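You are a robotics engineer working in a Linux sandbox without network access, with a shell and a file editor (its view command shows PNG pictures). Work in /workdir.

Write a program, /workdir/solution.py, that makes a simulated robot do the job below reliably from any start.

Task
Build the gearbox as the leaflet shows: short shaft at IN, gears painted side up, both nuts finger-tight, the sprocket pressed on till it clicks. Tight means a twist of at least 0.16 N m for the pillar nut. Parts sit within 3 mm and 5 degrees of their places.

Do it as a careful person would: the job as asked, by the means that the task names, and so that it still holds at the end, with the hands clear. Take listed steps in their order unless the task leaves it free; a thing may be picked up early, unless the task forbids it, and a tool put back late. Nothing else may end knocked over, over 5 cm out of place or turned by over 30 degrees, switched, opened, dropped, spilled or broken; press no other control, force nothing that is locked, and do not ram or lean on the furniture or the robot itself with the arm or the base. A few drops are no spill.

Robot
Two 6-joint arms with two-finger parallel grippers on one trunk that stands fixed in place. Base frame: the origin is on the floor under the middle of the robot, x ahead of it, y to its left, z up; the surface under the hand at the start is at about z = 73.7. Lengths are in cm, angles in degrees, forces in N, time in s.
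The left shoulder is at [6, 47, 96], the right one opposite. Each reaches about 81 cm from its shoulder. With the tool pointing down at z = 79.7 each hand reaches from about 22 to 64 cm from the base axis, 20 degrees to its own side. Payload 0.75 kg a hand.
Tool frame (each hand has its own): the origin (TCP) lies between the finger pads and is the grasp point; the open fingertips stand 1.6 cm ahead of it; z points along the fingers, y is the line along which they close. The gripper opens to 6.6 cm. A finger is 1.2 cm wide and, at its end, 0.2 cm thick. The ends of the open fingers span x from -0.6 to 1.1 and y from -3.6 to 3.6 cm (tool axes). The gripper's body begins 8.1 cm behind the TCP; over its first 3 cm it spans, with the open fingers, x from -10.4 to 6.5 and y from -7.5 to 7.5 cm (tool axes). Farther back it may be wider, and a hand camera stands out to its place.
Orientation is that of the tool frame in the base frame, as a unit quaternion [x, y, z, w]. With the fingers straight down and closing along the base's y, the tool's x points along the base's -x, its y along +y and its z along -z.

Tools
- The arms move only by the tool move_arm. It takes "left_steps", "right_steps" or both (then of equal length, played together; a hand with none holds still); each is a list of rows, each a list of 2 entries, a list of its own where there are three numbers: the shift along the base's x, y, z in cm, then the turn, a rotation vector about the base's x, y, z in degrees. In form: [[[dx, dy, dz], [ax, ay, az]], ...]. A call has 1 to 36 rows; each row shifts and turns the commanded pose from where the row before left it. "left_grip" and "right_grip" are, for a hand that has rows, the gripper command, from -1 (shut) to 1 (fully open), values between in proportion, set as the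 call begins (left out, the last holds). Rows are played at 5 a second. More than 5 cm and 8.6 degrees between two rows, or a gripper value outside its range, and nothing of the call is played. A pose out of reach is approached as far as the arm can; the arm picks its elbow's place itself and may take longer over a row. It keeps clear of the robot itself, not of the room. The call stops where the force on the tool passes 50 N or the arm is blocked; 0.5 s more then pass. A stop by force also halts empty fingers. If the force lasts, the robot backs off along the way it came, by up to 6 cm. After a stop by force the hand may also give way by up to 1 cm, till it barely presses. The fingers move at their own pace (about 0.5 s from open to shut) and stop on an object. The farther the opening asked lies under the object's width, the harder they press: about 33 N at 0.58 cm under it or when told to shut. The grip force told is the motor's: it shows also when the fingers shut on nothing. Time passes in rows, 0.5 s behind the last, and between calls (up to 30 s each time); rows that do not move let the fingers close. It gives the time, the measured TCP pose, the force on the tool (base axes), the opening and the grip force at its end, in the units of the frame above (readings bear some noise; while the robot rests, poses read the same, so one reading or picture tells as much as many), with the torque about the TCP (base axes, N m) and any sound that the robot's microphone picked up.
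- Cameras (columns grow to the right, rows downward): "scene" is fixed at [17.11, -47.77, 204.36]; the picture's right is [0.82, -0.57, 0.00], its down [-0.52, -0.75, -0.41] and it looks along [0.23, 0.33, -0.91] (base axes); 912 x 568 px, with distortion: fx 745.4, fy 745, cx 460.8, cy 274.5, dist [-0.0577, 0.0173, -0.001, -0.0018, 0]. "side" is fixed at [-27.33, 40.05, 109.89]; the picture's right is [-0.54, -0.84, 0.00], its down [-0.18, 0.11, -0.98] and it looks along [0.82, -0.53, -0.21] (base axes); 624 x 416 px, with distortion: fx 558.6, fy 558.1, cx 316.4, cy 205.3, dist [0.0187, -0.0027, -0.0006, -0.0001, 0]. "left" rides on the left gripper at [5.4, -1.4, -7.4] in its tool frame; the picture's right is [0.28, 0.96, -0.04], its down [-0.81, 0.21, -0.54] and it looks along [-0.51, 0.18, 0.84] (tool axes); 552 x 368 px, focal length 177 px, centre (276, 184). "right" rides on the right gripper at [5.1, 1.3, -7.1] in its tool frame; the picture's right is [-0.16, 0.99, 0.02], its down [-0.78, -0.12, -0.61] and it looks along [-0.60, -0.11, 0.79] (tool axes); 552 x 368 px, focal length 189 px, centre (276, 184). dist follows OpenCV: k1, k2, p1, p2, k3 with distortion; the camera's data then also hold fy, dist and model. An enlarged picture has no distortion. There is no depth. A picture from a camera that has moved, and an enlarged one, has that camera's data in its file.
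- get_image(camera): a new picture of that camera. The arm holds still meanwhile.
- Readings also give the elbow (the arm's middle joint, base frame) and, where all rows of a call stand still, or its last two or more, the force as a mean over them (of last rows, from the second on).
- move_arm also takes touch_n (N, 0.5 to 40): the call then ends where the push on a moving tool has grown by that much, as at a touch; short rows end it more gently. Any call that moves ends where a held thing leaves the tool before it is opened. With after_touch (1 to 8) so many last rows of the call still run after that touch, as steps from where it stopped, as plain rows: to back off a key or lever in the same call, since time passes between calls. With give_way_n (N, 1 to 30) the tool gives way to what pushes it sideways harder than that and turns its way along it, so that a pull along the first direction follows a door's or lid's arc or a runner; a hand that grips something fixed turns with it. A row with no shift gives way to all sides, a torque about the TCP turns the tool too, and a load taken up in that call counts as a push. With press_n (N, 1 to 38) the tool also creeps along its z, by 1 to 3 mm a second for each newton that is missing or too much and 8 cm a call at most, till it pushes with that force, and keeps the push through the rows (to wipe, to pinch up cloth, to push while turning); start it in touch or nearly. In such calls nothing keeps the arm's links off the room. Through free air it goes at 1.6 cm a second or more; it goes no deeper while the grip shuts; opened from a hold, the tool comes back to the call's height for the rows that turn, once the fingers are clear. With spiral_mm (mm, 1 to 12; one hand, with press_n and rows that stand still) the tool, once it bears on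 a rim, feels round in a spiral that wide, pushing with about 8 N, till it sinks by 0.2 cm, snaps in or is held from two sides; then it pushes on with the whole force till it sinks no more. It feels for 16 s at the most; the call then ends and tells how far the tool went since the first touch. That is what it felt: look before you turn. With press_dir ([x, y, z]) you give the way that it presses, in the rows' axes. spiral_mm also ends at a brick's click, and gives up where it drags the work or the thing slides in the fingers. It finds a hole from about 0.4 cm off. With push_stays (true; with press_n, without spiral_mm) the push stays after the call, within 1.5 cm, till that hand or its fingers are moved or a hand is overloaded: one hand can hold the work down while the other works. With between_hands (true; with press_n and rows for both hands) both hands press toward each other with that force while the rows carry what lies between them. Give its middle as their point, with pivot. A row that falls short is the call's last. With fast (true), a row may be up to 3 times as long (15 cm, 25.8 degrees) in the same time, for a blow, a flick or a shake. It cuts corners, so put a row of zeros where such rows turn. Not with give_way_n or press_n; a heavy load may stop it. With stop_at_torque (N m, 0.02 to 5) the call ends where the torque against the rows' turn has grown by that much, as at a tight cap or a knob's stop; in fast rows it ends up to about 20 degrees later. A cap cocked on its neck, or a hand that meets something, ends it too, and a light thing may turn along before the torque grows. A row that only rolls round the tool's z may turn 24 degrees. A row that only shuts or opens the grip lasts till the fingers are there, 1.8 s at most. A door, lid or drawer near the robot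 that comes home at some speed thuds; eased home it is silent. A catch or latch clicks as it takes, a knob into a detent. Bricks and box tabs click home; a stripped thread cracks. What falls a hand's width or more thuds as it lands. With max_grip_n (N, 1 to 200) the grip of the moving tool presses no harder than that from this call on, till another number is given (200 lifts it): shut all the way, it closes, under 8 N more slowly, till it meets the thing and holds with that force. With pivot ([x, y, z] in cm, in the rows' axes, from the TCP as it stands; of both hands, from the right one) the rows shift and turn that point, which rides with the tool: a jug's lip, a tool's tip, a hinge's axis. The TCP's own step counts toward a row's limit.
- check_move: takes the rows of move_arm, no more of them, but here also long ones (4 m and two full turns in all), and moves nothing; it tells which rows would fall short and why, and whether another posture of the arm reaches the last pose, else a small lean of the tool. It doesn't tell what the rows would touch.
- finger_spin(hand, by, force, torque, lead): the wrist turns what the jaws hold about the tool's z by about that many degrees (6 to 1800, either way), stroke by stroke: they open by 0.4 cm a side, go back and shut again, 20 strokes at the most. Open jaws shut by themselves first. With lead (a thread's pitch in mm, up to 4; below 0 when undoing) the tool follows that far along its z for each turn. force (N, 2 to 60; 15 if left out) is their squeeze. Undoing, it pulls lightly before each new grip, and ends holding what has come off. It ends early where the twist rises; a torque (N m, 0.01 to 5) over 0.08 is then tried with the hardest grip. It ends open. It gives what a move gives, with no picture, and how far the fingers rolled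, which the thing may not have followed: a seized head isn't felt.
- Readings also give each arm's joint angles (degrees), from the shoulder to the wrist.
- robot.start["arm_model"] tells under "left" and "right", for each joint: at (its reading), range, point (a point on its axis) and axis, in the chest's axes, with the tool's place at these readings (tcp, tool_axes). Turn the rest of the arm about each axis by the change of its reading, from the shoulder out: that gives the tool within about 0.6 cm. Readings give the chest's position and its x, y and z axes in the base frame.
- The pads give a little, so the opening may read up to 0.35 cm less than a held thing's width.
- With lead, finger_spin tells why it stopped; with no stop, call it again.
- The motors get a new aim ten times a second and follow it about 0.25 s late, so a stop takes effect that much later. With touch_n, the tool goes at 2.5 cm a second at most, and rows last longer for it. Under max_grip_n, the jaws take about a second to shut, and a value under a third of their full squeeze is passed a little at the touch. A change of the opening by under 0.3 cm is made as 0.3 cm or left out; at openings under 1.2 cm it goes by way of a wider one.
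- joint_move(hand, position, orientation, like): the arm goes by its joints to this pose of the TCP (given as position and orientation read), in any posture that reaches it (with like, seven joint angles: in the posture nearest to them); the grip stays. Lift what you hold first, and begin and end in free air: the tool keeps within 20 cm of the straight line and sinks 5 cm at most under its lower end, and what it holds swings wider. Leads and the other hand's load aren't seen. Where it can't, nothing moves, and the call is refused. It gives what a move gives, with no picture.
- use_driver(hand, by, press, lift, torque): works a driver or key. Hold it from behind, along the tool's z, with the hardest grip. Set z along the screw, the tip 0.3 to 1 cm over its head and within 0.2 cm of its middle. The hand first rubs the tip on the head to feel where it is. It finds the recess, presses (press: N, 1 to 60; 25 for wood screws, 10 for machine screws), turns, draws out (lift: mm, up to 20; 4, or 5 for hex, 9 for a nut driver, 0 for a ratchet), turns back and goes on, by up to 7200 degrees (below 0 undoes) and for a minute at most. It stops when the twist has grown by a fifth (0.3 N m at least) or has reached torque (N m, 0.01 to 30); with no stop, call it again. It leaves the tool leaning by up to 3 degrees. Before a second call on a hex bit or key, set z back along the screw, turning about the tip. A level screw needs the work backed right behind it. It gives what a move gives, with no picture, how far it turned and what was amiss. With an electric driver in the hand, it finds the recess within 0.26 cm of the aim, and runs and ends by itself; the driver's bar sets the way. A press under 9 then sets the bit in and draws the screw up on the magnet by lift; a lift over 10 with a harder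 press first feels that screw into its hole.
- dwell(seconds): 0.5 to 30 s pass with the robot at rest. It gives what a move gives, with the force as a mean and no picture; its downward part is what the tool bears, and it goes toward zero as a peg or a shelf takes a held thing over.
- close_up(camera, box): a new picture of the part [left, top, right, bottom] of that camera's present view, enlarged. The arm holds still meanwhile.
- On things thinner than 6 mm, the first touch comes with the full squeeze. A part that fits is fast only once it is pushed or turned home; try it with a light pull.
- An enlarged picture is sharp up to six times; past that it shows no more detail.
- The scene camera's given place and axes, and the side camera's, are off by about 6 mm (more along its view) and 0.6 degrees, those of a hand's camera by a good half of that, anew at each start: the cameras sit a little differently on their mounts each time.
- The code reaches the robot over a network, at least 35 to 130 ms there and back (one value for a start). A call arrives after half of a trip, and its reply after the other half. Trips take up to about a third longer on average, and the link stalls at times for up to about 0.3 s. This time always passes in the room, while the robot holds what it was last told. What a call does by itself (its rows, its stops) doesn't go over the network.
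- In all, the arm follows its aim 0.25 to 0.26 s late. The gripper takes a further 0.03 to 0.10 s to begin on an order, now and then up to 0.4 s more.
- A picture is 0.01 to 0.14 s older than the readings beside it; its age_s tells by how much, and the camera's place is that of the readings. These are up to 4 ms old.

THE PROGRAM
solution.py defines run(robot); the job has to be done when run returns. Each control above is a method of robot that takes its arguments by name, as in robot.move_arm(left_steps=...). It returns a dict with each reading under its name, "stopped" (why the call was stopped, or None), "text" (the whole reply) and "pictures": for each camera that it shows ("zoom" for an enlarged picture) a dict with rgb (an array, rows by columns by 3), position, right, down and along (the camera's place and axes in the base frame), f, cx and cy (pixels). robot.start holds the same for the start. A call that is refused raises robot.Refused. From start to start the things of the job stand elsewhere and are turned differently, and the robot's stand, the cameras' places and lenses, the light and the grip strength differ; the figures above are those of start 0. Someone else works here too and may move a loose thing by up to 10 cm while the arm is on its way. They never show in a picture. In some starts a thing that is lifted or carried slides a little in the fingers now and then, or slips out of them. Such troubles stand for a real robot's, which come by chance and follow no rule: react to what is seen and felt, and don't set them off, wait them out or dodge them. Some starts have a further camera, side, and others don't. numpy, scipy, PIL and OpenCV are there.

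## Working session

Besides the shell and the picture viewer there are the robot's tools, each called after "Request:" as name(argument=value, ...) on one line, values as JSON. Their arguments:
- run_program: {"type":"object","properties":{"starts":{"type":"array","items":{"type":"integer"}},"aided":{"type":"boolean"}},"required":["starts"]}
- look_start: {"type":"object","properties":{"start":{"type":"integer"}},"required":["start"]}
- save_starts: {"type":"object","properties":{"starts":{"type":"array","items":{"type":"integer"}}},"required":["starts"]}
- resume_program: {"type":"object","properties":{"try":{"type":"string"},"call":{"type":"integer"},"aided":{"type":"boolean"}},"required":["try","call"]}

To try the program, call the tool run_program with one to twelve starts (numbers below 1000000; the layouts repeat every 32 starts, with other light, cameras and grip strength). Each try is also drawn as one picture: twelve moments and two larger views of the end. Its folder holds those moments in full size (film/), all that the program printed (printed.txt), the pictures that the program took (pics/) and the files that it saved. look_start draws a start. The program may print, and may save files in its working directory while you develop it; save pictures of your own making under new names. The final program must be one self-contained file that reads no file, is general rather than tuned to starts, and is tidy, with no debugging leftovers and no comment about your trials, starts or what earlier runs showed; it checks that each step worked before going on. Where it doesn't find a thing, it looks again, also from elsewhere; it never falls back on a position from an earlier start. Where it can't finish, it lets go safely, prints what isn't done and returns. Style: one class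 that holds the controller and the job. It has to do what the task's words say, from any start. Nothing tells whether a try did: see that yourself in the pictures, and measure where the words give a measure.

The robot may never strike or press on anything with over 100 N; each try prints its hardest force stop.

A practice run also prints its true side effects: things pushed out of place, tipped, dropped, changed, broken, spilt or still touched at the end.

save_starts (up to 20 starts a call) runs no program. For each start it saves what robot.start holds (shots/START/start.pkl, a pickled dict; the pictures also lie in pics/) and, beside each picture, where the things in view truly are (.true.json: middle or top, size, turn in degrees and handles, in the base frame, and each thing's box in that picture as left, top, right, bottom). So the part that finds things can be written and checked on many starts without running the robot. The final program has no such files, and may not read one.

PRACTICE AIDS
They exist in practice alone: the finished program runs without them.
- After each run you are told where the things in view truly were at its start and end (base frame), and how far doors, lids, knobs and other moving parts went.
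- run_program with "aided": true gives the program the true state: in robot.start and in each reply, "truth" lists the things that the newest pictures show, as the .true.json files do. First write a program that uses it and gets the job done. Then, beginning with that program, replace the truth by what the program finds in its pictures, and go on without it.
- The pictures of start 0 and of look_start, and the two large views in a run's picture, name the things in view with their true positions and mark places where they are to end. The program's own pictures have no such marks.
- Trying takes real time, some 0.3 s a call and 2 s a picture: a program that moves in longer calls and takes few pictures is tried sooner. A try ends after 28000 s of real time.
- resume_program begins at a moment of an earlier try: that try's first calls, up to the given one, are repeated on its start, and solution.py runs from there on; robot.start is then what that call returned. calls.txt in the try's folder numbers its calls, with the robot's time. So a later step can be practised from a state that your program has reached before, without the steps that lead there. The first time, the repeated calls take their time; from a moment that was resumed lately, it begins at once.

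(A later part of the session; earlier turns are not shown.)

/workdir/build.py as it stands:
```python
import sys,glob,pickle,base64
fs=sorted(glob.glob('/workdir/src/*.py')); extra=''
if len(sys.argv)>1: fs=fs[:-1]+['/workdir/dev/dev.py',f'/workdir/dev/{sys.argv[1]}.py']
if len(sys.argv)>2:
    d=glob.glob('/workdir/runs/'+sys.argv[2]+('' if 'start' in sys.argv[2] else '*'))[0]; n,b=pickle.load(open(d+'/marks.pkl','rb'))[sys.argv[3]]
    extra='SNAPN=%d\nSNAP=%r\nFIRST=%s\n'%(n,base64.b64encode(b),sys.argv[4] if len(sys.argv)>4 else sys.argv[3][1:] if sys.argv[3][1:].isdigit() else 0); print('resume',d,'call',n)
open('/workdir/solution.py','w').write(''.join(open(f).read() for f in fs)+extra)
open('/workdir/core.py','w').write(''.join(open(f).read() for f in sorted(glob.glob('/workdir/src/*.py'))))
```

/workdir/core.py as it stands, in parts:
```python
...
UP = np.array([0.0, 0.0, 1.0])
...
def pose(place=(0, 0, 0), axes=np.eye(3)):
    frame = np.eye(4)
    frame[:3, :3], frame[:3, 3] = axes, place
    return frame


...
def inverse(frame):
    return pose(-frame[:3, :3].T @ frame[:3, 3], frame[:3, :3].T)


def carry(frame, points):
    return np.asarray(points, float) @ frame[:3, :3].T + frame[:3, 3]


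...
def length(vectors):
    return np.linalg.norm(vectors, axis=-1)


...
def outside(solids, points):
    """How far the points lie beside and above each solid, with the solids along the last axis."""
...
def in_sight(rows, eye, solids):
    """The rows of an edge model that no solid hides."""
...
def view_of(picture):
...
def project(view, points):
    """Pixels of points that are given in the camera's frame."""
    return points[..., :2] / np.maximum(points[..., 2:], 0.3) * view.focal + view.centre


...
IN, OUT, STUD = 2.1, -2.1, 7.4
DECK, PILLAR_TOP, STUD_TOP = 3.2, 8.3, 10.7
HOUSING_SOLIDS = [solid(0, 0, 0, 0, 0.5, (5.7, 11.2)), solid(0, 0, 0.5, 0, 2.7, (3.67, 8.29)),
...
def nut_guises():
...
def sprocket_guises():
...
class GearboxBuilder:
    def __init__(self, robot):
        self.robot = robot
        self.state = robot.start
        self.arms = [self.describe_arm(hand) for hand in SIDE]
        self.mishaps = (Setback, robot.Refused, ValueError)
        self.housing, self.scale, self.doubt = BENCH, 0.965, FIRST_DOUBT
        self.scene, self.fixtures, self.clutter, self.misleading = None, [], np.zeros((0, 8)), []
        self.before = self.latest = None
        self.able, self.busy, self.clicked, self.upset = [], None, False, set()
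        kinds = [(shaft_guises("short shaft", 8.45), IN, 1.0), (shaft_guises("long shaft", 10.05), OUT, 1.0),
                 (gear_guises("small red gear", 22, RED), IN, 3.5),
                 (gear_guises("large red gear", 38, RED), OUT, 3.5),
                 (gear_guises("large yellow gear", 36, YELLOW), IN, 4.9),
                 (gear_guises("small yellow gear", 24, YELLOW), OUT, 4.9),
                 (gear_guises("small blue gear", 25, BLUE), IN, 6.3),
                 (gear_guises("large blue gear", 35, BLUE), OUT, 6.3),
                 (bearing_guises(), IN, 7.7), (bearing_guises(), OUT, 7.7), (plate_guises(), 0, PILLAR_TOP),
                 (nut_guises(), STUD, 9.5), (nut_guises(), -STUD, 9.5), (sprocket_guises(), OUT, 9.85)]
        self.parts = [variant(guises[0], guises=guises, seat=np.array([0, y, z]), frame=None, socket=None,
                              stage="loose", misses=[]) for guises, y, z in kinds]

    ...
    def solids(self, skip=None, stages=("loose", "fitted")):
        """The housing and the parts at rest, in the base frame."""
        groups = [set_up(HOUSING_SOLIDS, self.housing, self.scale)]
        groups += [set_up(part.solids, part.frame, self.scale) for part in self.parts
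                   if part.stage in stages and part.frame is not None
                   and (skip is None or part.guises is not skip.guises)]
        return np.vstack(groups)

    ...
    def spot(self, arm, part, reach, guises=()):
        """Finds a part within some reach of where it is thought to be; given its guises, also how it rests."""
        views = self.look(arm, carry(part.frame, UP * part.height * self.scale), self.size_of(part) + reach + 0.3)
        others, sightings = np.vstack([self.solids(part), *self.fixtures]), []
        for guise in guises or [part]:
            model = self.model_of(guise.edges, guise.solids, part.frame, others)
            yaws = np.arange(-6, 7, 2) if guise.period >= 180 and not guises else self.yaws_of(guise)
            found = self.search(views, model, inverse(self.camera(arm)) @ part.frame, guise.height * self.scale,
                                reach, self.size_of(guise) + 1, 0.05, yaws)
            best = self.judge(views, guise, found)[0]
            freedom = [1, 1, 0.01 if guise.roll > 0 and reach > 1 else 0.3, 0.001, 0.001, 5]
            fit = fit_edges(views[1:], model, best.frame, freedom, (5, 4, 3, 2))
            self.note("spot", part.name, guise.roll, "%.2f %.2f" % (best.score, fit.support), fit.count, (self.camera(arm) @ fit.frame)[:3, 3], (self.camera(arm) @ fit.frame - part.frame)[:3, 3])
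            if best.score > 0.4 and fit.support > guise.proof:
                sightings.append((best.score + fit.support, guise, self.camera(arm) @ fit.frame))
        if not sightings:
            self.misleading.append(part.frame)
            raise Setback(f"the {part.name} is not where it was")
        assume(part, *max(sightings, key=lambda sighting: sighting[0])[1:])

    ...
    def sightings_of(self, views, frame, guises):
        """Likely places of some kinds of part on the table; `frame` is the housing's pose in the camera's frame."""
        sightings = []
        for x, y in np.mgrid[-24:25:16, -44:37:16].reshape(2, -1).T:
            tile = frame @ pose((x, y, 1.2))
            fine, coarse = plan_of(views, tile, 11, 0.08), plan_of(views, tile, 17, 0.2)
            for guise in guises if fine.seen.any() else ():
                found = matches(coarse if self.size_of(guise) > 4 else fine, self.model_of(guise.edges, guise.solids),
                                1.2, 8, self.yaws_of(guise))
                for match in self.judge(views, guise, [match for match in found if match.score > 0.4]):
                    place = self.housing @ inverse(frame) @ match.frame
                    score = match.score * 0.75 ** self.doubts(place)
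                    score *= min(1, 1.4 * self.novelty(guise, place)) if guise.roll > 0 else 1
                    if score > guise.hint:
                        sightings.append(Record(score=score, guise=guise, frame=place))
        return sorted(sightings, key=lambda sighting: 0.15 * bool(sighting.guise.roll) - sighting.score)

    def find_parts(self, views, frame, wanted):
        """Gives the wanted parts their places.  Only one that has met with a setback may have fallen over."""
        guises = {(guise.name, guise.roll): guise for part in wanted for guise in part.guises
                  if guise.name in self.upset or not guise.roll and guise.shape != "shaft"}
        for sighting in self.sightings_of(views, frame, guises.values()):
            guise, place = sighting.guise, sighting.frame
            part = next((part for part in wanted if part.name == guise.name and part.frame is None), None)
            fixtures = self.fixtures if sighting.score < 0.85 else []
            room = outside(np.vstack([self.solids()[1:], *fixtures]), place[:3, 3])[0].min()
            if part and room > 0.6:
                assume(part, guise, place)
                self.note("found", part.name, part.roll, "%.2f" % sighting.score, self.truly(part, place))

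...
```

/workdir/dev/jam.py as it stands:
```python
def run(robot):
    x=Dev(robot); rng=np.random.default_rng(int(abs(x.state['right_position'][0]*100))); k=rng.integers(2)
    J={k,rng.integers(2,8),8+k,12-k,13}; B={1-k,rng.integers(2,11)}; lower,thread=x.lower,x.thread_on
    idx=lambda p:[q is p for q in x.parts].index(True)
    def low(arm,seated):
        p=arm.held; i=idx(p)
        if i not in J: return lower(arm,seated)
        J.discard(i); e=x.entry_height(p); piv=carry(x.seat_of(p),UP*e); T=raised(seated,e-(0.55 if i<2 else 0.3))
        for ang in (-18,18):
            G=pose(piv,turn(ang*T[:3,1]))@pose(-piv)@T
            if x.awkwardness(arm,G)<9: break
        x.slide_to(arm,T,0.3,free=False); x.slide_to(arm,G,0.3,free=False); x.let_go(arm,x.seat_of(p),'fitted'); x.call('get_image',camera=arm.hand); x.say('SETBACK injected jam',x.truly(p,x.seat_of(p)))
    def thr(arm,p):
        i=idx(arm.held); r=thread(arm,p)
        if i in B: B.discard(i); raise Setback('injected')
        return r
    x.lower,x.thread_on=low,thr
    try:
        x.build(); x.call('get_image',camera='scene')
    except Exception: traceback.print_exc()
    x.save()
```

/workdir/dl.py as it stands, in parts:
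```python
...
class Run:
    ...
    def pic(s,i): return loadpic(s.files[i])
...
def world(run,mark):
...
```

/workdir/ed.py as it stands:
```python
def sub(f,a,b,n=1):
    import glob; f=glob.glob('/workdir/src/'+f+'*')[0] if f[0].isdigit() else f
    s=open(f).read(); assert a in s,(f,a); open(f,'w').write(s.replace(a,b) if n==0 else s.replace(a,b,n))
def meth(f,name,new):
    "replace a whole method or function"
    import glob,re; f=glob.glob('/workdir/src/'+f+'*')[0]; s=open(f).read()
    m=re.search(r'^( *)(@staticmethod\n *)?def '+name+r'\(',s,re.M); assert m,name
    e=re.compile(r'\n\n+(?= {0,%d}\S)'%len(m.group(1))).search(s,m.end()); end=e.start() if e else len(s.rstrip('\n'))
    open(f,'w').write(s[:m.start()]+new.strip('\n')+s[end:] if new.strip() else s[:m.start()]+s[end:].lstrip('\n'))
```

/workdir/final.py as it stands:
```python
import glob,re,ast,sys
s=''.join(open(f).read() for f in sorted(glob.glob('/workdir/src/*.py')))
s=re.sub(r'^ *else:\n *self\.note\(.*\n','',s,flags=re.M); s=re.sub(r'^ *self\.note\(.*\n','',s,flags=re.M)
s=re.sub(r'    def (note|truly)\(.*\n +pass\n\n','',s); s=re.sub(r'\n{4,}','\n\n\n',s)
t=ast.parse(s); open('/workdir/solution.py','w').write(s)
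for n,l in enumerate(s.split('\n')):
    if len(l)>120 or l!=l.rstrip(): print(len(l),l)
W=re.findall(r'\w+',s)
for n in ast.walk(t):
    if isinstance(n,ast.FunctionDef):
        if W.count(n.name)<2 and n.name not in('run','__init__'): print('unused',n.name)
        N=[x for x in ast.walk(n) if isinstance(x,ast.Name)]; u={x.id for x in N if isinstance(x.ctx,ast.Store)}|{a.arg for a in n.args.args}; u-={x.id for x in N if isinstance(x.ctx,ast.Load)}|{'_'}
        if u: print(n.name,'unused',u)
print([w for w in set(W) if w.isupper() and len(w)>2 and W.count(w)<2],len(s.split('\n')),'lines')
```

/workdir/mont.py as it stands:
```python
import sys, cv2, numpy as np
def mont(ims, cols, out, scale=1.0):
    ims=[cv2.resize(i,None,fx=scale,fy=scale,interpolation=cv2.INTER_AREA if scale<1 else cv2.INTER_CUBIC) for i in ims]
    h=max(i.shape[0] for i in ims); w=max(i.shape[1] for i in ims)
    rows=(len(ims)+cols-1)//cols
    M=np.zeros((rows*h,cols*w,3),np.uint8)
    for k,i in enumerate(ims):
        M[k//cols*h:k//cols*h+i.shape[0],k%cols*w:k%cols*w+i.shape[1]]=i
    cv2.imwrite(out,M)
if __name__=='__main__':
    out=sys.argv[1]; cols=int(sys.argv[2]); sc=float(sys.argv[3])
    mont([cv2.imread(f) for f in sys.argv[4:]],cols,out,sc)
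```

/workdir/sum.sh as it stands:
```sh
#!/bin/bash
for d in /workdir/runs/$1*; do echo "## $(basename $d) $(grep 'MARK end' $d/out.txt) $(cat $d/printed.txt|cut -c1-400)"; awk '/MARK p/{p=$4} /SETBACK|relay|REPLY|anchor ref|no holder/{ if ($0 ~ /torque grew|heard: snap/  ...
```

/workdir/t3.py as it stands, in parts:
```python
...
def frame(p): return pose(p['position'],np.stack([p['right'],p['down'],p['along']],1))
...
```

Request:
run_program(starts=[75,76,77,78,79,80,90], aided=true)

```text
start 75: the program ran to its end; ended at 2226 s after 1160 calls; force stops 0; side effects: none; picture: runs/042_start75/film.png
truly, at the start (base frame, cm): short shaft middle [46.1, 30.2, 78.8], turned -77.0 degrees; long shaft middle [47.3, 25.1, 79.5], turned -77.0 degrees; small red gear middle [32.4, 15.1, 75.1], turned -53.0 degrees; large red gear middle [34.5, -11.9, 75.1], turned 66.0 degrees; large yellow gear middle [35.4, 26.2, 75.1], turned -168.0 degrees; small yellow gear middle [42.2, 21.6, 75.1], turned 134.0 degrees; small blue gear middle [49.6, -5.5, 75.1], turned -129.0 degrees; large blue gear middle [27.9, -6.2, 75.1], turned 34.0 degrees; ball bearing middle [25.5, 27.2, 75.0], turned 171.0 degrees; ball bearing middle [50.0, -19.5, 75.0], turned -105.0 degrees; bearing plate middle [27.0, 10.6, 75.0], turned -67.0 degrees; pillar nut middle [42.9, -10.2, 75.1], turned -121.0 degrees; pillar nut middle [35.4, 7.0, 75.1], turned 44.0 degrees; chain sprocket middle [52.8, -10.7, 75.1], turned -7.0 degrees; tappet bucket middle [40.6, -27.6, 75.9], turned -39.0 degrees; oil pipe middle [38.1, -33.8, 77.5], turned -77.0 degrees
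truly, at the end (base frame, cm): short shaft middle [43.5, 10.0, 79.3], turned -122.0 degrees; long shaft middle [44.4, 6.2, 80.1], turned -85.0 degrees; small red gear middle [43.5, 10.0, 78.4], turned 27.0 degrees; large red gear middle [44.4, 6.2, 78.4], turned 51.0 degrees; large yellow gear middle [43.5, 10.0, 79.7], turned -114.0 degrees; small yellow gear middle [44.4, 6.2, 79.7], turned -166.0 degrees; small blue gear middle [43.5, 10.0, 81.0], turned -118.0 degrees; large blue gear middle [44.4, 6.2, 81.0], turned 44.0 degrees; ball bearing middle [43.5, 10.0, 82.3], turned -94.0 degrees; ball bearing middle [44.4, 6.2, 82.3], turned 4.0 degrees; bearing plate middle [43.9, 8.1, 82.8], turned 103.0 degrees; pillar nut middle [46.9, 2.2, 84.1], turned 13.0 degrees; pillar nut middle [42.4, 14.9, 84.0], turned 54.0 degrees; chain sprocket middle [52.8, -10.7, 75.1], turned -7.0 degrees; orange plug lead middle [39.4, 57.6, 74.8]; spark plug boot middle [49.7, 65.9, 75.3], turned -41.0 degrees
Stopped, as the nut is not where it was. Not done: nut, sprocket.

start 76: the program ran to its end; ended at 1531 s after 854 calls; force stops 0; side effects: none; picture: runs/042_start76/film.png
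truly, at the start (base frame, cm): short shaft middle [47.4, 36.5, 78.2], turned -83.0 degrees; long shaft middle [48.1, 31.3, 78.9], turned -83.0 degrees; small red gear middle [26.2, 4.1, 74.5], turned -88.0 degrees; large red gear middle [33.5, 4.0, 74.5], turned -54.0 degrees; large yellow gear middle [36.0, -16.2, 74.5], turned -147.0 degrees; small yellow gear middle [29.4, -4.5, 74.5], turned -20.0 degrees; small blue gear middle [34.9, 12.1, 74.5], turned -102.0 degrees; large blue gear middle [31.9, 24.3, 74.5], turned 161.0 degrees; ball bearing middle [48.8, 23.9, 74.4], turned 34.0 degrees; ball bearing middle [53.7, -12.7, 74.4], turned -159.0 degrees; bearing plate middle [25.4, 25.3, 74.4], turned -91.0 degrees; pillar nut middle [50.3, -7.3, 74.5], turned -88.0 degrees; pillar nut middle [52.6, 7.7, 74.5], turned 65.0 degrees; chain sprocket middle [35.2, 36.5, 74.5], turned -129.0 degrees; oil pipe middle [33.4, -26.5, 77.1], turned -83.0 degrees; gearbox leaflet middle [66.6, 23.3, 86.8], turned -84.0 degrees
truly, at the end (base frame, cm): short shaft middle [42.9, 16.6, 78.7], turned -138.0 degrees; long shaft middle [43.4, 12.7, 79.5], turned -82.0 degrees; small red gear middle [42.9, 16.6, 77.8], turned -29.0 degrees; large red gear middle [43.5, 12.7, 77.8], turned -54.0 degrees; large yellow gear middle [42.9, 16.6, 79.1], turned -165.0 degrees; small yellow gear middle [43.4, 12.7, 79.1], turned 4.0 degrees; small blue gear middle [42.9, 16.6, 80.4], turned 141.0 degrees; large blue gear middle [43.5, 12.7, 80.4], turned -165.0 degrees; ball bearing middle [42.9, 16.6, 81.7], turned 53.0 degrees; ball bearing middle [43.4, 12.7, 81.7], turned -69.0 degrees; bearing plate middle [43.2, 14.7, 82.2], turned 98.0 degrees; pillar nut middle [44.1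, 7.8, 83.4], turned -178.0 degrees; pillar nut middle [42.3, 21.6, 83.4], turned -58.0 degrees; chain sprocket middle [43.4, 12.7, 83.6], turned -108.0 degrees; camshaft middle [34.9, -45.5, 77.1], turned -83.0 degrees; oil pipe middle [33.4, -26.5, 77.1], turned -83.0 degrees

start 77: the program ran to its end; ended at 1688 s after 976 calls; force stops 0; side effects: none; picture: runs/042_start77/film.png
truly, at the start (base frame, cm): short shaft middle [55.7, 8.2, 78.1], turned -96.0 degrees; long shaft middle [55.2, 2.7, 78.9], turned -96.0 degrees; small red gear middle [55.6, -40.2, 74.2], turned -18.0 degrees; large red gear middle [29.3, -26.7, 74.2], turned 147.0 degrees; large yellow gear middle [35.7, -18.7, 74.2], turned 34.0 degrees; small yellow gear middle [45.2, 13.3, 74.2], turned 139.0 degrees; small blue gear middle [58.9, -18.0, 74.2], turned 60.0 degrees; large blue gear middle [42.2, -26.7, 74.2], turned 60.0 degrees; ball bearing middle [47.6, -32.7, 74.2], turned -43.0 degrees; ball bearing middle [36.6, 16.1, 74.2], turned 61.0 degrees; bearing plate middle [29.5, -3.7, 74.1], turned -104.0 degrees; pillar nut middle [43.9, 4.9, 74.2], turned -144.0 degrees; pillar nut middle [33.4, 12.0, 74.2], turned 56.0 degrees; chain sprocket middle [55.2, -10.1, 74.3], turned -104.0 degrees; tappet bucket middle [40.2, -43.1, 74.8], turned -136.0 degrees; tappet bucket middle [46.4, -44.7, 74.8], turned -140.0 degrees
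truly, at the end (base frame, cm): short shaft middle [46.9, -10.2, 78.7], turned -84.0 degrees; long shaft middle [46.4, -14.3, 79.5], turned -65.0 degrees; small red gear middle [46.9, -10.2, 77.7], turned -24.0 degrees; large red gear middle [46.4, -14.4, 77.7], turned 77.0 degrees; large yellow gear middle [46.8, -10.2, 79.1], turned 28.0 degrees; small yellow gear middle [46.4, -14.4, 79.1], turned 128.0 degrees; small blue gear middle [46.9, -10.1, 80.5], turned 95.0 degrees; large blue gear middle [46.4, -14.4, 80.5], turned 35.0 degrees; ball bearing middle [46.8, -10.2, 81.9], turned -53.0 degrees; ball bearing middle [46.4, -14.3, 81.9], turned 146.0 degrees; bearing plate middle [46.6, -12.2, 82.4], turned -95.0 degrees; pillar nut middle [45.9, -19.6, 83.7], turned -77.0 degrees; pillar nut middle [47.4, -4.9, 83.7], turned 84.0 degrees; chain sprocket middle [46.4, -14.3, 83.9], turned -104.0 degrees; oil pipe middle [27.8, -50.2, 77.1], turned -96.0 degrees; tappet bucket middle [40.2, -43.1, 74.8], turned -136.0 degrees

start 78: the program ran to its end; ended at 2139 s after 1218 calls; force stops 0; side effects: none; picture: runs/042_start78/film.png
truly, at the start (base frame, cm): short shaft middle [63.6, 21.9, 78.7], turned -102.0 degrees; long shaft middle [62.4, 16.5, 79.5], turned -102.0 degrees; small red gear middle [52.6, 16.8, 74.9], turned -54.0 degrees; large red gear middle [44.7, -13.8, 74.9], turned 50.0 degrees; large yellow gear middle [49.7, -23.6, 74.9], turned -132.0 degrees; small yellow gear middle [59.1, -7.6, 74.9], turned -23.0 degrees; small blue gear middle [49.8, 25.0, 74.9], turned -107.0 degrees; large blue gear middle [30.6, -10.8, 74.9], turned 123.0 degrees; ball bearing middle [55.8, -30.1, 74.9], turned -77.0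 degrees; ball bearing middle [42.3, -1.7, 74.9], turned -22.0 degrees; bearing plate middle [34.6, 6.3, 74.8], turned -108.0 degrees; pillar nut middle [36.3, 27.0, 74.9], turned 52.0 degrees; pillar nut middle [59.3, 4.6, 74.9], turned 33.0 degrees; chain sprocket middle [44.8, 10.1, 75.0], turned -118.0 degrees; oil pipe middle [29.2, -32.9, 77.7], turned -102.0 degrees; tappet bucket middle [38.3, -30.1, 75.6], turned -76.0 degrees
truly, at the end (base frame, cm): short shaft middle [52.7, 4.6, 79.3], turned -130.0 degrees; long shaft middle [51.8, 0.6, 80.1], turned -125.0 degrees; small red gear middle [52.7, 4.6, 78.3], turned -61.0 degrees; large red gear middle [51.8, 0.6, 78.3], turned 5.0 degrees; large yellow gear middle [52.7, 4.6, 79.7], turned -35.0 degrees; small yellow gear middle [51.8, 0.6, 79.7], turned -4.0 degrees; small blue gear middle [52.7, 4.6, 81.0], turned -98.0 degrees; large blue gear middle [51.8, 0.6, 81.0], turned 58.0 degrees; ball bearing middle [51.8, 0.6, 82.3], turned 48.0 degrees; ball bearing middle [52.6, 4.6, 82.4], turned -17.0 degrees; bearing plate middle [52.2, 2.6, 82.9], turned -102.0 degrees; pillar nut middle [53.8, 9.6, 84.2], turned 22.0 degrees; pillar nut middle [50.7, -4.4, 84.2], turned -175.0 degrees; chain sprocket middle [51.8, 0.6, 84.4], turned -96.0 degrees; oil pipe middle [29.2, -32.9, 77.7], turned -102.0 degrees; camshaft middle [24.2, -51.3, 77.6], turned -102.0 degrees

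start 79: the program ran to its end; ended at 1566 s after 943 calls; force stops 0; side effects: none; picture: runs/042_start79/film.png
truly, at the start (base frame, cm): short shaft middle [53.6, 4.8, 77.9], turned -89.0 degrees; long shaft middle [53.5, 10.3, 78.7], turned -89.0 degrees; small red gear middle [37.6, -13.6, 74.0], turned 18.0 degrees; large red gear middle [40.9, -38.2, 74.0], turned -65.0 degrees; large yellow gear middle [56.5, -3.6, 74.0], turned 2.0 degrees; small yellow gear middle [36.6, -30.8, 74.0], turned -45.0 degrees; small blue gear middle [32.0, -21.5, 74.0], turned 60.0 degrees; large blue gear middle [42.7, 2.6, 74.0], turned -92.0 degrees; ball bearing middle [31.9, 10.7, 74.0], turned 147.0 degrees; ball bearing middle [57.5, -31.3, 74.0], turned -16.0 degrees; bearing plate middle [28.4, -9.1, 73.9], turned 109.0 degrees; pillar nut middle [56.1, -20.7, 74.0], turned -22.0 degrees; pillar nut middle [42.2, 9.5, 74.0], turned -157.0 degrees; chain sprocket middle [44.1, -29.0, 74.1], turned 80.0 degrees; oil pipe middle [33.1, -51.1, 76.8], turned -89.0 degrees; tappet bucket middle [45.3, -46.4, 74.7], turned -84.0 degrees
truly, at the end (base frame, cm): short shaft middle [47.0, -9.1, 78.5], turned -54.0 degrees; long shaft middle [47.1, -13.2, 79.2], turned -96.0 degrees; small red gear middle [47.0, -9.1, 77.5], turned 14.0 degrees; large red gear middle [47.1, -13.2, 77.5], turned -81.0 degrees; large yellow gear middle [47.0, -9.0, 78.8], turned 59.0 degrees; small yellow gear middle [47.1, -13.2, 78.8], turned -92.0 degrees; small blue gear middle [47.0, -9.0, 80.2], turned 10.0 degrees; large blue gear middle [47.1, -13.2, 80.2], turned -32.0 degrees; ball bearing middle [47.1, -13.1, 81.5], turned 149.0 degrees; ball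 bearing middle [47.0, -9.1, 81.5], turned 19.0 degrees; bearing plate middle [47.1, -11.1, 82.1], turned 91.0 degrees; pillar nut middle [46.9, -3.9, 83.4], turned 150.0 degrees; pillar nut middle [47.2, -18.4, 83.4], turned 39.0 degrees; chain sprocket middle [47.1, -13.2, 83.6], turned 33.0 degrees; oil pipe middle [33.1, -51.1, 76.8], turned -89.0 degrees; tappet bucket middle [45.3, -46.4, 74.7], turned -84.0 degrees

start 80: the program ran to its end; ended at 1541 s after 904 calls; force stops 0; side effects: none; picture: runs/042_start80/film.png
truly, at the start (base frame, cm): short shaft middle [58.0, 10.9, 77.9], turned -85.0 degrees; long shaft middle [57.5, 16.4, 78.7], turned -85.0 degrees; small red gear middle [36.2, -32.5, 74.0], turned 84.0 degrees; large red gear middle [51.2, 21.0, 74.0], turned 101.0 degrees; large yellow gear middle [61.3, -3.6, 74.0], turned 111.0 degrees; small yellow gear middle [44.1, 9.0, 74.0], turned -66.0 degrees; small blue gear middle [34.1, 14.7, 74.0], turned -99.0 degrees; large blue gear middle [50.8, -23.5, 74.0], turned 17.0 degrees; ball bearing middle [56.6, -25.2, 74.0], turned -1.0 degrees; ball bearing middle [31.6, 3.3, 74.0], turned 76.0 degrees; bearing plate middle [38.1, -2.0, 73.9], turned -82.0 degrees; pillar nut middle [49.8, -35.8, 74.0], turned 164.0 degrees; pillar nut middle [66.3, -28.5, 74.0], turned -156.0 degrees; chain sprocket middle [38.9, -17.8, 74.1], turned 65.0 degrees; tappet bucket middle [45.7, -40.2, 74.7], turned -54.0 degrees; tappet bucket middle [55.1, -36.2, 74.7], turned -53.0 degrees
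truly, at the end (base frame, cm): short shaft middle [52.3, -3.3, 78.5], turned -66.0 degrees; long shaft middle [52.6, -7.5, 79.3], turned -75.0 degrees; small red gear middle [52.2, -3.3, 77.5], turned -15.0 degrees; large red gear middle [52.6, -7.5, 77.5], turned 131.0 degrees; large yellow gear middle [52.3, -3.3, 78.9], turned 132.0 degrees; small yellow gear middle [52.6, -7.5, 78.9], turned -48.0 degrees; small blue gear middle [52.3, -3.3, 80.2], turned -47.0 degrees; large blue gear middle [52.6, -7.4, 80.2], turned -29.0 degrees; ball bearing middle [52.6, -7.5, 81.6], turned 28.0 degrees; ball bearing middle [52.2, -3.3, 81.6], turned 67.0 degrees; bearing plate middle [52.5, -5.4, 82.2], turned -85.0 degrees; pillar nut middle [53.1, -12.7, 83.4], turned -127.0 degrees; pillar nut middle [51.8, 1.9, 83.4], turned 157.0 degrees; chain sprocket middle [52.6, -7.5, 83.6], turned 22.0 degrees; oil pipe middle [41.0, -46.1, 76.7], turned -85.0 degrees; tappet bucket middle [45.7, -40.2, 74.7], turned -54.0 degrees

start 90: the program ran to its end; ended at 2104 s after 1286 calls; force stops 0; side effects: none; picture: runs/042_start90/film.png
truly, at the start (base frame, cm): short shaft middle [57.5, 20.9, 78.6], turned -80.0 degrees; long shaft middle [58.5, 15.4, 79.4], turned -80.0 degrees; small red gear middle [60.2, -22.6, 74.7], turned -158.0 degrees; large red gear middle [65.1, -27.5, 74.7], turned -131.0 degrees; large yellow gear middle [42.7, 10.8, 74.7], turned -71.0 degrees; small yellow gear middle [37.0, 14.8, 74.7], turned -134.0 degrees; small blue gear middle [52.5, 25.0, 74.7], turned -176.0 degrees; large blue gear middle [54.6, -17.2, 74.7], turned 35.0 degrees; ball bearing middle [49.4, 17.2, 74.7], turned -145.0 degrees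; ball bearing middle [41.8, -17.2, 74.7], turned -149.0 degrees; bearing plate middle [41.0, -3.3, 74.6], turned 102.0 degrees; pillar nut middle [62.7, -3.8, 74.7], turned 26.0 degrees; pillar nut middle [29.1, 18.0, 74.7], turned 104.0 degrees; chain sprocket middle [44.3, -23.0, 74.8], turned 31.0 degrees; oil pipe middle [46.2, -42.8, 77.5], turned -80.0 degrees; tappet bucket middle [57.5, -36.8, 75.4], turned -102.0 degrees
truly, at the end (base frame, cm): short shaft middle [53.9, 0.7, 79.2], turned -72.0 degrees; long shaft middle [54.6, -3.4, 80.0], turned -67.0 degrees; small red gear middle [53.9, 0.7, 78.2], turned 158.0 degrees; large red gear middle [54.6, -3.4, 78.2], turned -77.0 degrees; large yellow gear middle [53.9, 0.7, 79.6], turned -21.0 degrees; small yellow gear middle [54.6, -3.4, 79.6], turned -102.0 degrees; small blue gear middle [53.9, 0.7, 81.0], turned -161.0 degrees; large blue gear middle [54.6, -3.4, 81.0], turned 40.0 degrees; ball bearing middle [53.9, 0.7, 82.4], turned -120.0 degrees; ball bearing middle [54.6, -3.4, 82.4], turned 177.0 degrees; bearing plate middle [54.2, -1.3, 82.9], turned 100.0 degrees; pillar nut middle [55.5, -8.6, 84.2], turned -3.0 degrees; pillar nut middle [53.0, 6.0, 84.2], turned 132.0 degrees; chain sprocket middle [54.6, -3.4, 84.4], turned -53.0 degrees; oil pipe middle [46.2, -42.8, 77.5], turned -80.0 degrees; orange plug lead middle [49.9, 45.8, 74.4]
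```

```bash
cd /workdir; ./sum.sh 042 14 | sed 's/SETBACK //; s/TRUE //' | cut -c1-110; grep -h "jammed" runs/042_*/out.txt | awk '{k=$4; if($4~/small|large|short|long/){k=($4~/short|long/)?"shaft":"gear"}; for(i=5;i<9;i++) if($i~/^[01]\.[0-9][0-9]$/){a[k]=a[k]" "$i; break}} END{for(k in a) print k,a[k]}'
```

```text
## 042_start75 1160 p640 MARK end t=2225 Stopped, as the nut is not where it was. Not done: nut, sprocket.
   p0 99 p58 injected jam [ 0.2 -0.3  0.1] y-123 t0
   p1 123 p70 injected
   p5 299 p154 injected
   p7 416 p211 injected jam [ 0.2 -0.2  0.1] y44 t0
   p8 445 p224 injected jam [ 0.2 -0.4  1.5] y-93 t19
   p12 674 p285 injected jam [1.6 0.6 0.2] y13 t101
   p12 679 p289 the nut is not on its seat
   p12 707 p311 the nut is not where it was
   p12 734 p333 the nut is not where it was
   p12 773 p361 the nut is not where it was
   p12 813 p389 the nut is not where it was
   p12 861 p423 the nut is not where it was
   p12 914 p459 the nut is nowhere to be seen
   p12 943 p481 the nut is not where it was
## 042_start76 854 p339 MARK end t=1530 
   p0 97 p58 injected jam [-0.5  0.  -0.3] y-136 t0
   p1 120 p70 injected
   p4 267 p142 injected
   p6 384 p199 injected jam [-0.6  0.1 -0.1] y142 t0
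   p8 444 p224 injected jam [-0.6  0.1  1. ] y54 t11
   p9 480 p240 relay bearing right 17 0 2.3 [26.45  0.18 73.96]
   p12 699 p301 injected jam [-0.5  0.1  0.7] y-71 t0
   p13 803 p318 injected jam [-0.6 -0.1  0.6] y-92 t20
## 042_start77 976 p366 MARK end t=1687 
   p0 90 p54 REPLY stopped in row 8 (left hand): the held thing left the tool []
   p1 127 p68 injected
   p3 244 p125 injected
   p4 334 p167 injected jam [-0.  -0.2 -0.1] y27 t0
   p5 337 p169 relay small yellow gear left 30 0 1.1 [35.88 -5.   73.63]
   p8 471 p222 injected jam [0.  0.1 1.2] y-62 t19
   p9 523 p242 relay bearing left 30 0 1.0 [36.13 -2.06 73.67]
   p9 550 p252 the bearing is not where it was
   p12 848 p332 injected jam [-0.  -0.1  0.5] y-46 t0
   p13 938 p349 injected jam [-0.   0.   0.6] y-111 t17
## 042_start78 1218 p358 MARK end t=2139 
   p0 97 p58 injected jam [ 0.2 -0.4  0. ] y-133 t0
   p1 125 p70 injected
   p6 403 p190 injected jam [ 0.2 -0.2  2.6] y-103 t17
   p8 494 p228 injected
   p8 563 p263 injected jam [ 0.1 -0.6  1.3] y-16 t18
   p12 856 p317 relay nut left 40 0 11.6 [32.33  0.98 74.2 ]
   p12 913 p334 injected jam [ 0.  -0.4  0.9] y-72 t0
   p13 1199 p351 injected jam [ 0.1 -0.4 -0.1] y-96 t0
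## 042_start79 943 p382 MARK end t=1566 
   p0 94 p57 injected
   p1 193 p105 REPLY stopped in row 9 (left hand): the held thing left the tool []
   p4 262 p133 relay large yellow gear right 24 0 14.2 [33.61  0.55 73.22]
   p4 297 p145 REPLY stopped in row 7 (right hand): the held thing left the tool ['heard: thud']
   p4 355 p178 injected jam [-0.9  0.   4.1] y50 t20
   p9 535 p253 injected jam [-1.  -0.   2.8] y152 t14
   p10 571 p269 injected
   p10 609 p295 the plate is not where it was
   p11 693 p340 injected jam [-0.9 -0.2  0.9] y-10 t0
   p13 925 p375 injected jam [-1.  -0.1  0.1] y33 t0
## 042_start80 904 p301 MARK end t=1541 
   p0 98 p58 injected jam [0.5 0.2 0.1] y-62 t0
   p1 125 p70 injected
   p1 126 p70 REPLY stopped in row 9 (left hand): the held thing left the tool []
   p2 238 p114 injected
   p7 451 p207 injected jam [0.4 0.2 0. ] y-29 t0
   p8 482 p220 injected jam [0.5 0.1 1.1] y65 t8
   p12 791 p277 injected jam [0.5 0.1 0.8] y-70 t0
   p13 884 p294 injected jam [0.4 0.1 0.1] y22 t0
## 042_start90 1286 p349 MARK end t=2103 
   p0 97 p57 injected
   p1 196 p106 injected jam [-0.   0.2  0.1] y-66 t0
   p5 404 p185 injected jam [-0.   0.3  0.1] y-102 t0
   p8 493 p221 injected
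   p9 601 p270 injected jam [-0.   0.1  3. ] y176 t19
   p11 700 p309 injected jam [-0.1  0.4  1. ] y-172 t0
   p13 1268 p342 injected jam [0.  0.4 0.1] y-53 t0
sprocket  0.93 0.74
nut  0.25 0.25 0.26 0.24 0.25 0.20 0.22 0.25 0.25 0.21 0.23 0.28 0.24 0.23
shaft  0.28 0.89 0.38 0.95 0.32 0.90 0.36 0.91 0.28 0.94 0.25 0.89
plate  0.32 0.32
gear  0.35 0.27 0.18 0.94 0.27 0.94 0.39
bearing  0.92 0.97 0.21 0.29 0.27 0.96
```

```bash
cd /workdir && python3 - <<'E'
from ed import *
sub('47','''        """Likely places of some kinds of part on the table; `frame` is the housing's pose in the camera's frame."""
        sightings = []
        for x, y in np.mgrid[-24:25:16, -44:37:16].reshape(2, -1).T:
            tile = frame @ pose((x, y, 1.2))
''','''        """Likely places of some kinds of part on the table, and after a setback also on the gearbox; `frame` is the
        housing's pose in the camera's frame."""
        sightings, ledges = [], [(0, y, z * self.scale) for y in (4, -4) for z in (DECK, PLATE_TOP) if self.upset]
        for middle in [*np.mgrid[-24:25:16, -44:37:16, :1].reshape(3, -1).T, *ledges]:
            tile = frame @ pose(middle + 1.2 * UP)
''')
sub('47','''            fixtures = self.fixtures if sighting.score < 0.85 else []
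            room = outside(np.vstack([self.solids()[1:], *fixtures]), place[:3, 3])[0].min()
            if part and room > 0.6:
''','''            if part and self.is_plausible(sighting, (self.housing @ inverse(frame))[:3, 3]):
''')
sub('47','''    def find_parts(''','''    def is_plausible(self, sighting, eye):
        """Whether a part would have room and footing where it seems to be, and could be seen there."""
        place, known = sighting.frame[:3, 3], self.solids()[1:]
        beside, above = outside(np.vstack([known, *self.fixtures]) if sighting.score < 0.85 else known, place)
        footing = place[2] < self.housing[2, 3] + 1 or ((beside < 0.3) & (np.abs(above) < 0.3)).any()
        seen = len(in_sight(place[None] + UP * sighting.guise.height, eye, known))
        return footing and seen and (beside[above < -0.3] > 0.6).all()

    def find_parts(''')
sub('30','DECK, PILLAR_TOP, STUD_TOP = 3.2, 8.3, 10.7','DECK, PILLAR_TOP, PLATE_TOP, STUD_TOP = 3.2, 8.3, 9.5, 10.7')
sub('40','''(nut_guises(), STUD, 9.5), (nut_guises(), -STUD, 9.5), (sprocket_guises(), OUT, 9.85)]''','''(nut_guises(), STUD, PLATE_TOP), (nut_guises(), -STUD, PLATE_TOP), (sprocket_guises(), OUT, 9.85)]''')
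E
python3 build.py full; grep -v "travel\|learn\|housing" runs/042_start75/out.txt | awk '$1>=674 && $1<=734' | cut -c1-150; cat > t60.py <<'E'
import dl,core,cv2,numpy as np,pickle,sys,time
from core import *
r,g=dl.world('runs/042_start75','safe679'); g.upset={'nut'}
sc=[i for i,e in enumerate(r.pe) if e['args']['camera']=='scene']
g.before=view_of(r.pic(sc[1])); views=[view_of(r.pic(i)) for i in sc if 289<=i<311]; g.latest=views[0]
p=g.parts[12]; p.frame=None; p.stage='loose'; eye=(g.housing@inverse(g.scene))[:3,3]
for s in g.sightings_of(views,g.scene,p.guises)[:14]: print('%.2f'%s.score,s.guise.roll,s.frame[:3,3],g.is_plausible(s,eye))
P=dict(rgb=None); px=[(v,project(v,carry(g.scene,[1.5,-6.3,9.5]))) for v in views[1:]]; v=min(px,key=lambda a:length(a[1]-[456,284]))[0]
dl.mont([v.image[:,:,::-1].astype(np.uint8),r.pic(288)['rgb'][:,:,::-1]],2,'tmp/a.png',0.8)
E
python3 t60.py
```

```text
674 p285 SETBACK injected jam TRUE [1.6 0.6 0.2] y13 t101
677 p287 seen nut 0.26 95 [-0.01  0.03 -0.15] TRUE [1.6 0.6 0.4] y13 t101
679 p289 jammed nut 0.25 95 [ 0.03 -0.35 -0.  ] [-0.01  0.02 -0.22]
679 p289 SETBACK the nut is not on its seat
679 p289 MARK safe679 t=1133
683 p291 seen nut 0.28 95 [-0.    0.04 -0.16] TRUE [1.7 0.6 0.4] y13 t101
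685 p293 jammed nut 0.25 95 [ 0.3  -0.36 -0.  ] [-0.01  0.02 -0.26]
704 p309 found sprocket 0 0.80 TRUE [ 0.2 -0.3  0.1] y-7 t0
704 p309 found nut 0 0.61 TRUE [ 2.2 -2.   9. ] y54 t0
707 p311 spot nut 0 0.11 0.25 72 [37.33 16.91 74.31] [-2.84 -0.04 -0.01]
707 p311 spot nut -90 0.12 0.22 72 [37.64 16.86 74.32] [-2.54 -0.08 -0.  ]
707 p311 spot nut 93 0.15 0.43 14 [37.25 17.09 74.32] [-2.93  0.14 -0.  ]
707 p311 SETBACK the nut is not where it was
707 p311 MARK safe707 t=1184
711 p313 seen nut 0.22 95 [-0.01  0.07 -0.11] TRUE [1.6 0.6 0.3] y13 t101
713 p315 jammed nut 0.26 95 [-0.28 -0.13 -0.  ] [-0.    0.05 -0.17]
731 p331 found sprocket 0 0.80 TRUE [ 0.2 -0.3  0.1] y-7 t0
731 p331 found nut 93 0.55 TRUE [ 2.2 -2.   9.3] y54 t0
734 p333 spot nut 0 0.18 0.10 68 [41.26 13.26 74.33] [ 1.09 -3.69  0.  ]
734 p333 spot nut -90 0.23 0.11 62 [41.67 13.17 74.33] [ 1.5  -3.78 -0.  ]
734 p333 spot nut 93 0.43 0.25 32 [41.66 13.13 74.33] [ 1.49 -3.82 -0.  ]
734 p333 SETBACK the nut is not where it was
734 p333 MARK safe734 t=1226
0.78 0 [42.14 15.09 83.22] False
0.72 0 [40.79 16.33 77.31] False
0.85 93 [46.6   2.49 83.22] True
0.82 93 [45.52  2.89 77.31] 0
0.82 93 [45.1   2.96 74.31] 0
0.61 0 [40.16 16.93 74.31] 0
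0.75 93 [44.92  3.   74.31] 0
0.73 93 [40.16 16.93 74.31] 0
0.73 -90 [40.79 16.33 77.31] False
0.72 93 [40.89 16.27 77.31] False
0.69 -90 [40.14 17.01 74.31] 0
0.69 93 [42.16 15.01 83.22] 0
0.68 -90 [42.14 15.09 83.22] False
```

View /workdir/tmp/a.png

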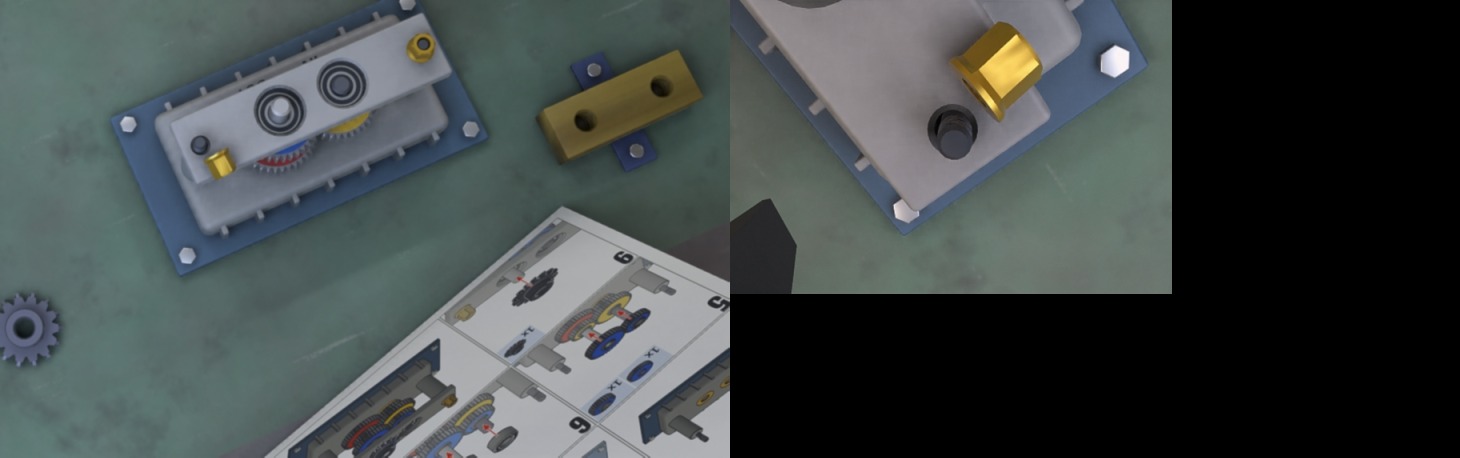

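```bash
cd /workdir && cat > t61.py <<'E'
import dl,glob,core
from core import *
n=0
for d in sorted(glob.glob('runs/02[4-9]*')+glob.glob('runs/03*')+glob.glob('runs/04[02]*')):
    try: r,g=dl.world(d,'p0')
    except Exception as e: continue
    eye=(g.housing@inverse(g.scene))[:3,3]; n+=1
    for p in g.parts[2:]:
        f,p.frame=p.frame,None
        if f is not None and not g.is_plausible(Record(frame=f,guise=p,score=0.9),eye): print(d,p.name,(inverse(g.housing)@f)[:3,3])
        p.frame=f
print(n)
E
python3 t61.py; python3 build.py cock2 042_start75 safe679 12
```

```text
76
resume /workdir/runs/042_start75 call 679
```

Request:
resume_program(try="042_start75", call=679, aided=true)

```text
start 75: the program ran to its end; ended at 1674 s after 219 calls; force stops 0; side effects: none; picture: runs/043_start75/film.png
truly, at the start (base frame, cm): short shaft middle [46.1, 30.2, 78.8], turned -77.0 degrees; long shaft middle [47.3, 25.1, 79.5], turned -77.0 degrees; small red gear middle [32.4, 15.1, 75.1], turned -53.0 degrees; large red gear middle [34.5, -11.9, 75.1], turned 66.0 degrees; large yellow gear middle [35.4, 26.2, 75.1], turned -168.0 degrees; small yellow gear middle [42.2, 21.6, 75.1], turned 134.0 degrees; small blue gear middle [49.6, -5.5, 75.1], turned -129.0 degrees; large blue gear middle [27.9, -6.2, 75.1], turned 34.0 degrees; ball bearing middle [25.5, 27.2, 75.0], turned 171.0 degrees; ball bearing middle [50.0, -19.5, 75.0], turned -105.0 degrees; bearing plate middle [27.0, 10.6, 75.0], turned -67.0 degrees; pillar nut middle [42.9, -10.2, 75.1], turned -121.0 degrees; pillar nut middle [35.4, 7.0, 75.1], turned 44.0 degrees; chain sprocket middle [52.8, -10.7, 75.1], turned -7.0 degrees; tappet bucket middle [40.6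, -27.6, 75.9], turned -39.0 degrees; oil pipe middle [38.1, -33.8, 77.5], turned -77.0 degrees
truly, at the end (base frame, cm): short shaft middle [43.5, 10.0, 79.3], turned -122.0 degrees; long shaft middle [44.4, 6.2, 80.1], turned -85.0 degrees; small red gear middle [43.5, 10.0, 78.4], turned 27.0 degrees; large red gear middle [44.4, 6.2, 78.4], turned 51.0 degrees; large yellow gear middle [43.5, 10.0, 79.7], turned -114.0 degrees; small yellow gear middle [44.4, 6.2, 79.7], turned -166.0 degrees; small blue gear middle [43.5, 10.0, 81.0], turned -118.0 degrees; large blue gear middle [44.4, 6.2, 81.0], turned 44.0 degrees; ball bearing middle [43.5, 10.0, 82.3], turned -94.0 degrees; ball bearing middle [44.4, 6.2, 82.3], turned 4.0 degrees; bearing plate middle [43.9, 8.1, 82.8], turned 103.0 degrees; pillar nut middle [26.3, 0.8, 75.1], turned 15.0 degrees; pillar nut middle [42.4, 14.9, 84.0], turned 54.0 degrees; chain sprocket middle [52.8, -10.7, 75.1], turned -7.0 degrees; tappet bucket middle [40.6, -27.6, 75.9], turned -39.0 degrees; orange plug lead middle [39.4, 57.6, 74.8]
Traceback (most recent call last):
  File "solution.py", line 1949, in run
    x.recover([b]); x.persist(x.install,b,tries=5)
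                    ~~~~~~~~~^^^^^^^^^^^^^^^^^^^^^
  File "solution.py", line 1837, in persist
    raise Setback(trouble or "a part won't go home")
RuntimeError: a part won't go home
```

```bash
cd /workdir && grep -v "travel\|learn\|housing\|swung" runs/043_start75/out.txt | cut -c1-150; cat runs/043_start75/printed.txt | tail
```

```text
682 p3 MARK safe682 t=1133
686 p5 seen nut 0.24 95 [-0.    0.04 -0.19] TRUE [1.7 0.6 0.4] y13 t101
688 p7 jammed nut 0.27 95 [ 0.17 -0.55 -0.  ] [-0.02  0.02 -0.28]
707 p23 found sprocket 0 0.80 TRUE [ 0.2 -0.3  0.1] y-7 t0
707 p23 found nut 93 0.83 TRUE [ 0.3 -0.3  0.5] y13 t101
707 p23 MARK p12 t=1157
711 p25 spot nut 0 0.37 0.24 98 [46.69  2.3  83.22] [ 0.07 -0.2  -0.02]
711 p25 spot nut -90 0.13 0.24 72 [46.28  3.15 83.24] [-0.34  0.65  0.01]
711 p25 spot nut 93 0.65 0.50 40 [46.63  2.6  83.23] [ 0.01  0.09 -0.  ]
711 p25 ===== nut right -40 3.3
716 p27 spot nut 93 0.47 0.24 50 [46.79  2.22 83.23] [ 0.16 -0.38 -0.  ]
716 p27 SETBACK the nut is not where it was
716 p27 MARK safe716 t=1207
720 p29 seen nut 0.18 99 [-0.11  0.05  0.  ] TRUE [1.7 0.6 0.2] y13 t101
722 p31 jammed nut 0.19 96 [-8.86 -4.87  0.04] [ 0.06 -0.21  0.6 ]
741 p47 found sprocket 0 0.80 TRUE [ 0.2 -0.2  0.1] y-7 t0
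741 p47 found nut 93 0.47 TRUE [ 0.3 -0.3  0.5] y13 t101
745 p49 spot nut 0 0.39 0.23 98 [46.66  2.28 83.23] [ 0.05 -0.23 -0.01]
745 p49 spot nut -90 0.29 0.17 72 [46.6   2.5  83.31] [-0.02 -0.01  0.07]
745 p49 spot nut 93 0.65 0.55 40 [46.59  2.58 83.23] [-0.02  0.08  0.  ]
745 p49 ===== nut right -33 3.6
750 p51 spot nut 93 0.49 0.28 50 [46.73  2.51 83.23] [ 0.13 -0.07 -0.  ]
750 p51 SETBACK the nut is not where it was
750 p51 MARK safe750 t=1285
754 p53 seen nut 0.17 100 [-0.12  0.09 -0.02] TRUE [1.8 0.6 0.2] y13 t101
756 p55 jammed nut 0.19 96 [-0.22 -9.82 -0.02] [ 0.13 -0.01  0.67]
775 p71 found sprocket 0 0.80 TRUE [ 0.2 -0.3  0.1] y-7 t0
789 p79 found nut 93 0.55 TRUE [ 9.1 39.3  9.4] y13 t101
792 p81 spot nut 0 0.21 0.22 96 [ 38.34 -35.28  74.39] [0.5  1.83 0.05]
792 p81 spot nut -90 0.26 0.21 72 [ 38.34 -35.29  74.35] [0.5  1.82 0.02]
792 p81 spot nut 93 0.36 0.38 39 [ 39.17 -35.73  74.33] [ 1.33  1.39 -0.  ]
792 p81 SETBACK the nut is not where it was
792 p81 MARK safe792 t=1391
797 p83 seen nut 0.17 95 [0.02 0.2  0.28] TRUE [ 1.7  0.4 -0.1] y13 t101
799 p85 jammed nut 0.24 95 [-0.12 -0.76 -0.  ] [-0.04  0.06 -0.26]
818 p101 found sprocket 0 0.80 TRUE [ 0.2 -0.2  0. ] y-7 t0
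846 p117 SETBACK the nut is nowhere to be seen
846 p117 MARK safe846 t=1551
851 p119 seen nut 0.22 95 [ 0.01  0.01 -0.13] TRUE [1.7 0.6 0.3] y13 t101
853 p121 jammed nut 0.24 95 [-0.04 -0.26 -0.  ] [ 0.01  0.01 -0.16]
872 p137 found sprocket 0 0.80 TRUE [ 0.2 -0.3  0. ] y-7 t0
872 p137 found nut 93 0.83 TRUE [ 0.3 -0.3  0.5] y13 t101
876 p139 spot nut 0 0.40 0.21 98 [46.66  2.29 83.27] [ 0.08 -0.23  0.  ]
876 p139 spot nut -90 0.13 0.15 72 [46.65  3.23 83.29] [0.07 0.72 0.02]
876 p139 spot nut 93 0.69 0.50 42 [46.72  2.5  83.27] [ 0.14 -0.01  0.  ]
876 p139 relay nut right 30 0 2.4 [25.84  1.14 74.36]
881 p141 spot nut 93 0.66 0.32 41 [46.65  2.43 83.26] [-0.08 -0.07 -0.  ]
881 p141 refine 1.75 30 [0.   0.   0.53] 1.20
884 p143 spot nut 93 0.64 0.33 42 [46.68  2.63 83.08] [ 0.03  0.2  -0.18]
888 p143 at grasp [-0.05  0.01  0.04] [-0.25  0.08 -0.44  0.15  0.1  -0.48]
889 p143 gripped 1.48 1.41
898 p143 MARK end t=1674
898 p143 wall 538.47 cpu 198.39 {'close_up': 58, 'get_image': 16, 'move_arm': 264}
Traceback (most recent call last):
  File "solution.py", line 1949, in run
    x.recover([b]); x.persist(x.install,b,tries=5)
                    ~~~~~~~~~^^^^^^^^^^^^^^^^^^^^^
  File "solution.py", line 1837, in persist
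    raise Setback(trouble or "a part won't go home")
RuntimeError: a part won't go home
```

```bash
cd /workdir && python3 - <<'E'
from ed import *
sub('45','np.arange(-6, 7, 2) if guise.period','np.arange(-18, 19, 3) if guise.period')
sub('45','if best.score > 0.4 and fit.support > guise.proof:','if best.score > 0.4 and fit.support > guise.proof * (0.6 if guise.roll > 0 and not guises else 1):')
E
python3 final.py; python3 build.py full
```

```text
['COLOR_RGB2HSV', 'BORDER_REPLICATE', 'INTER_LINEAR'] 1861 lines
```

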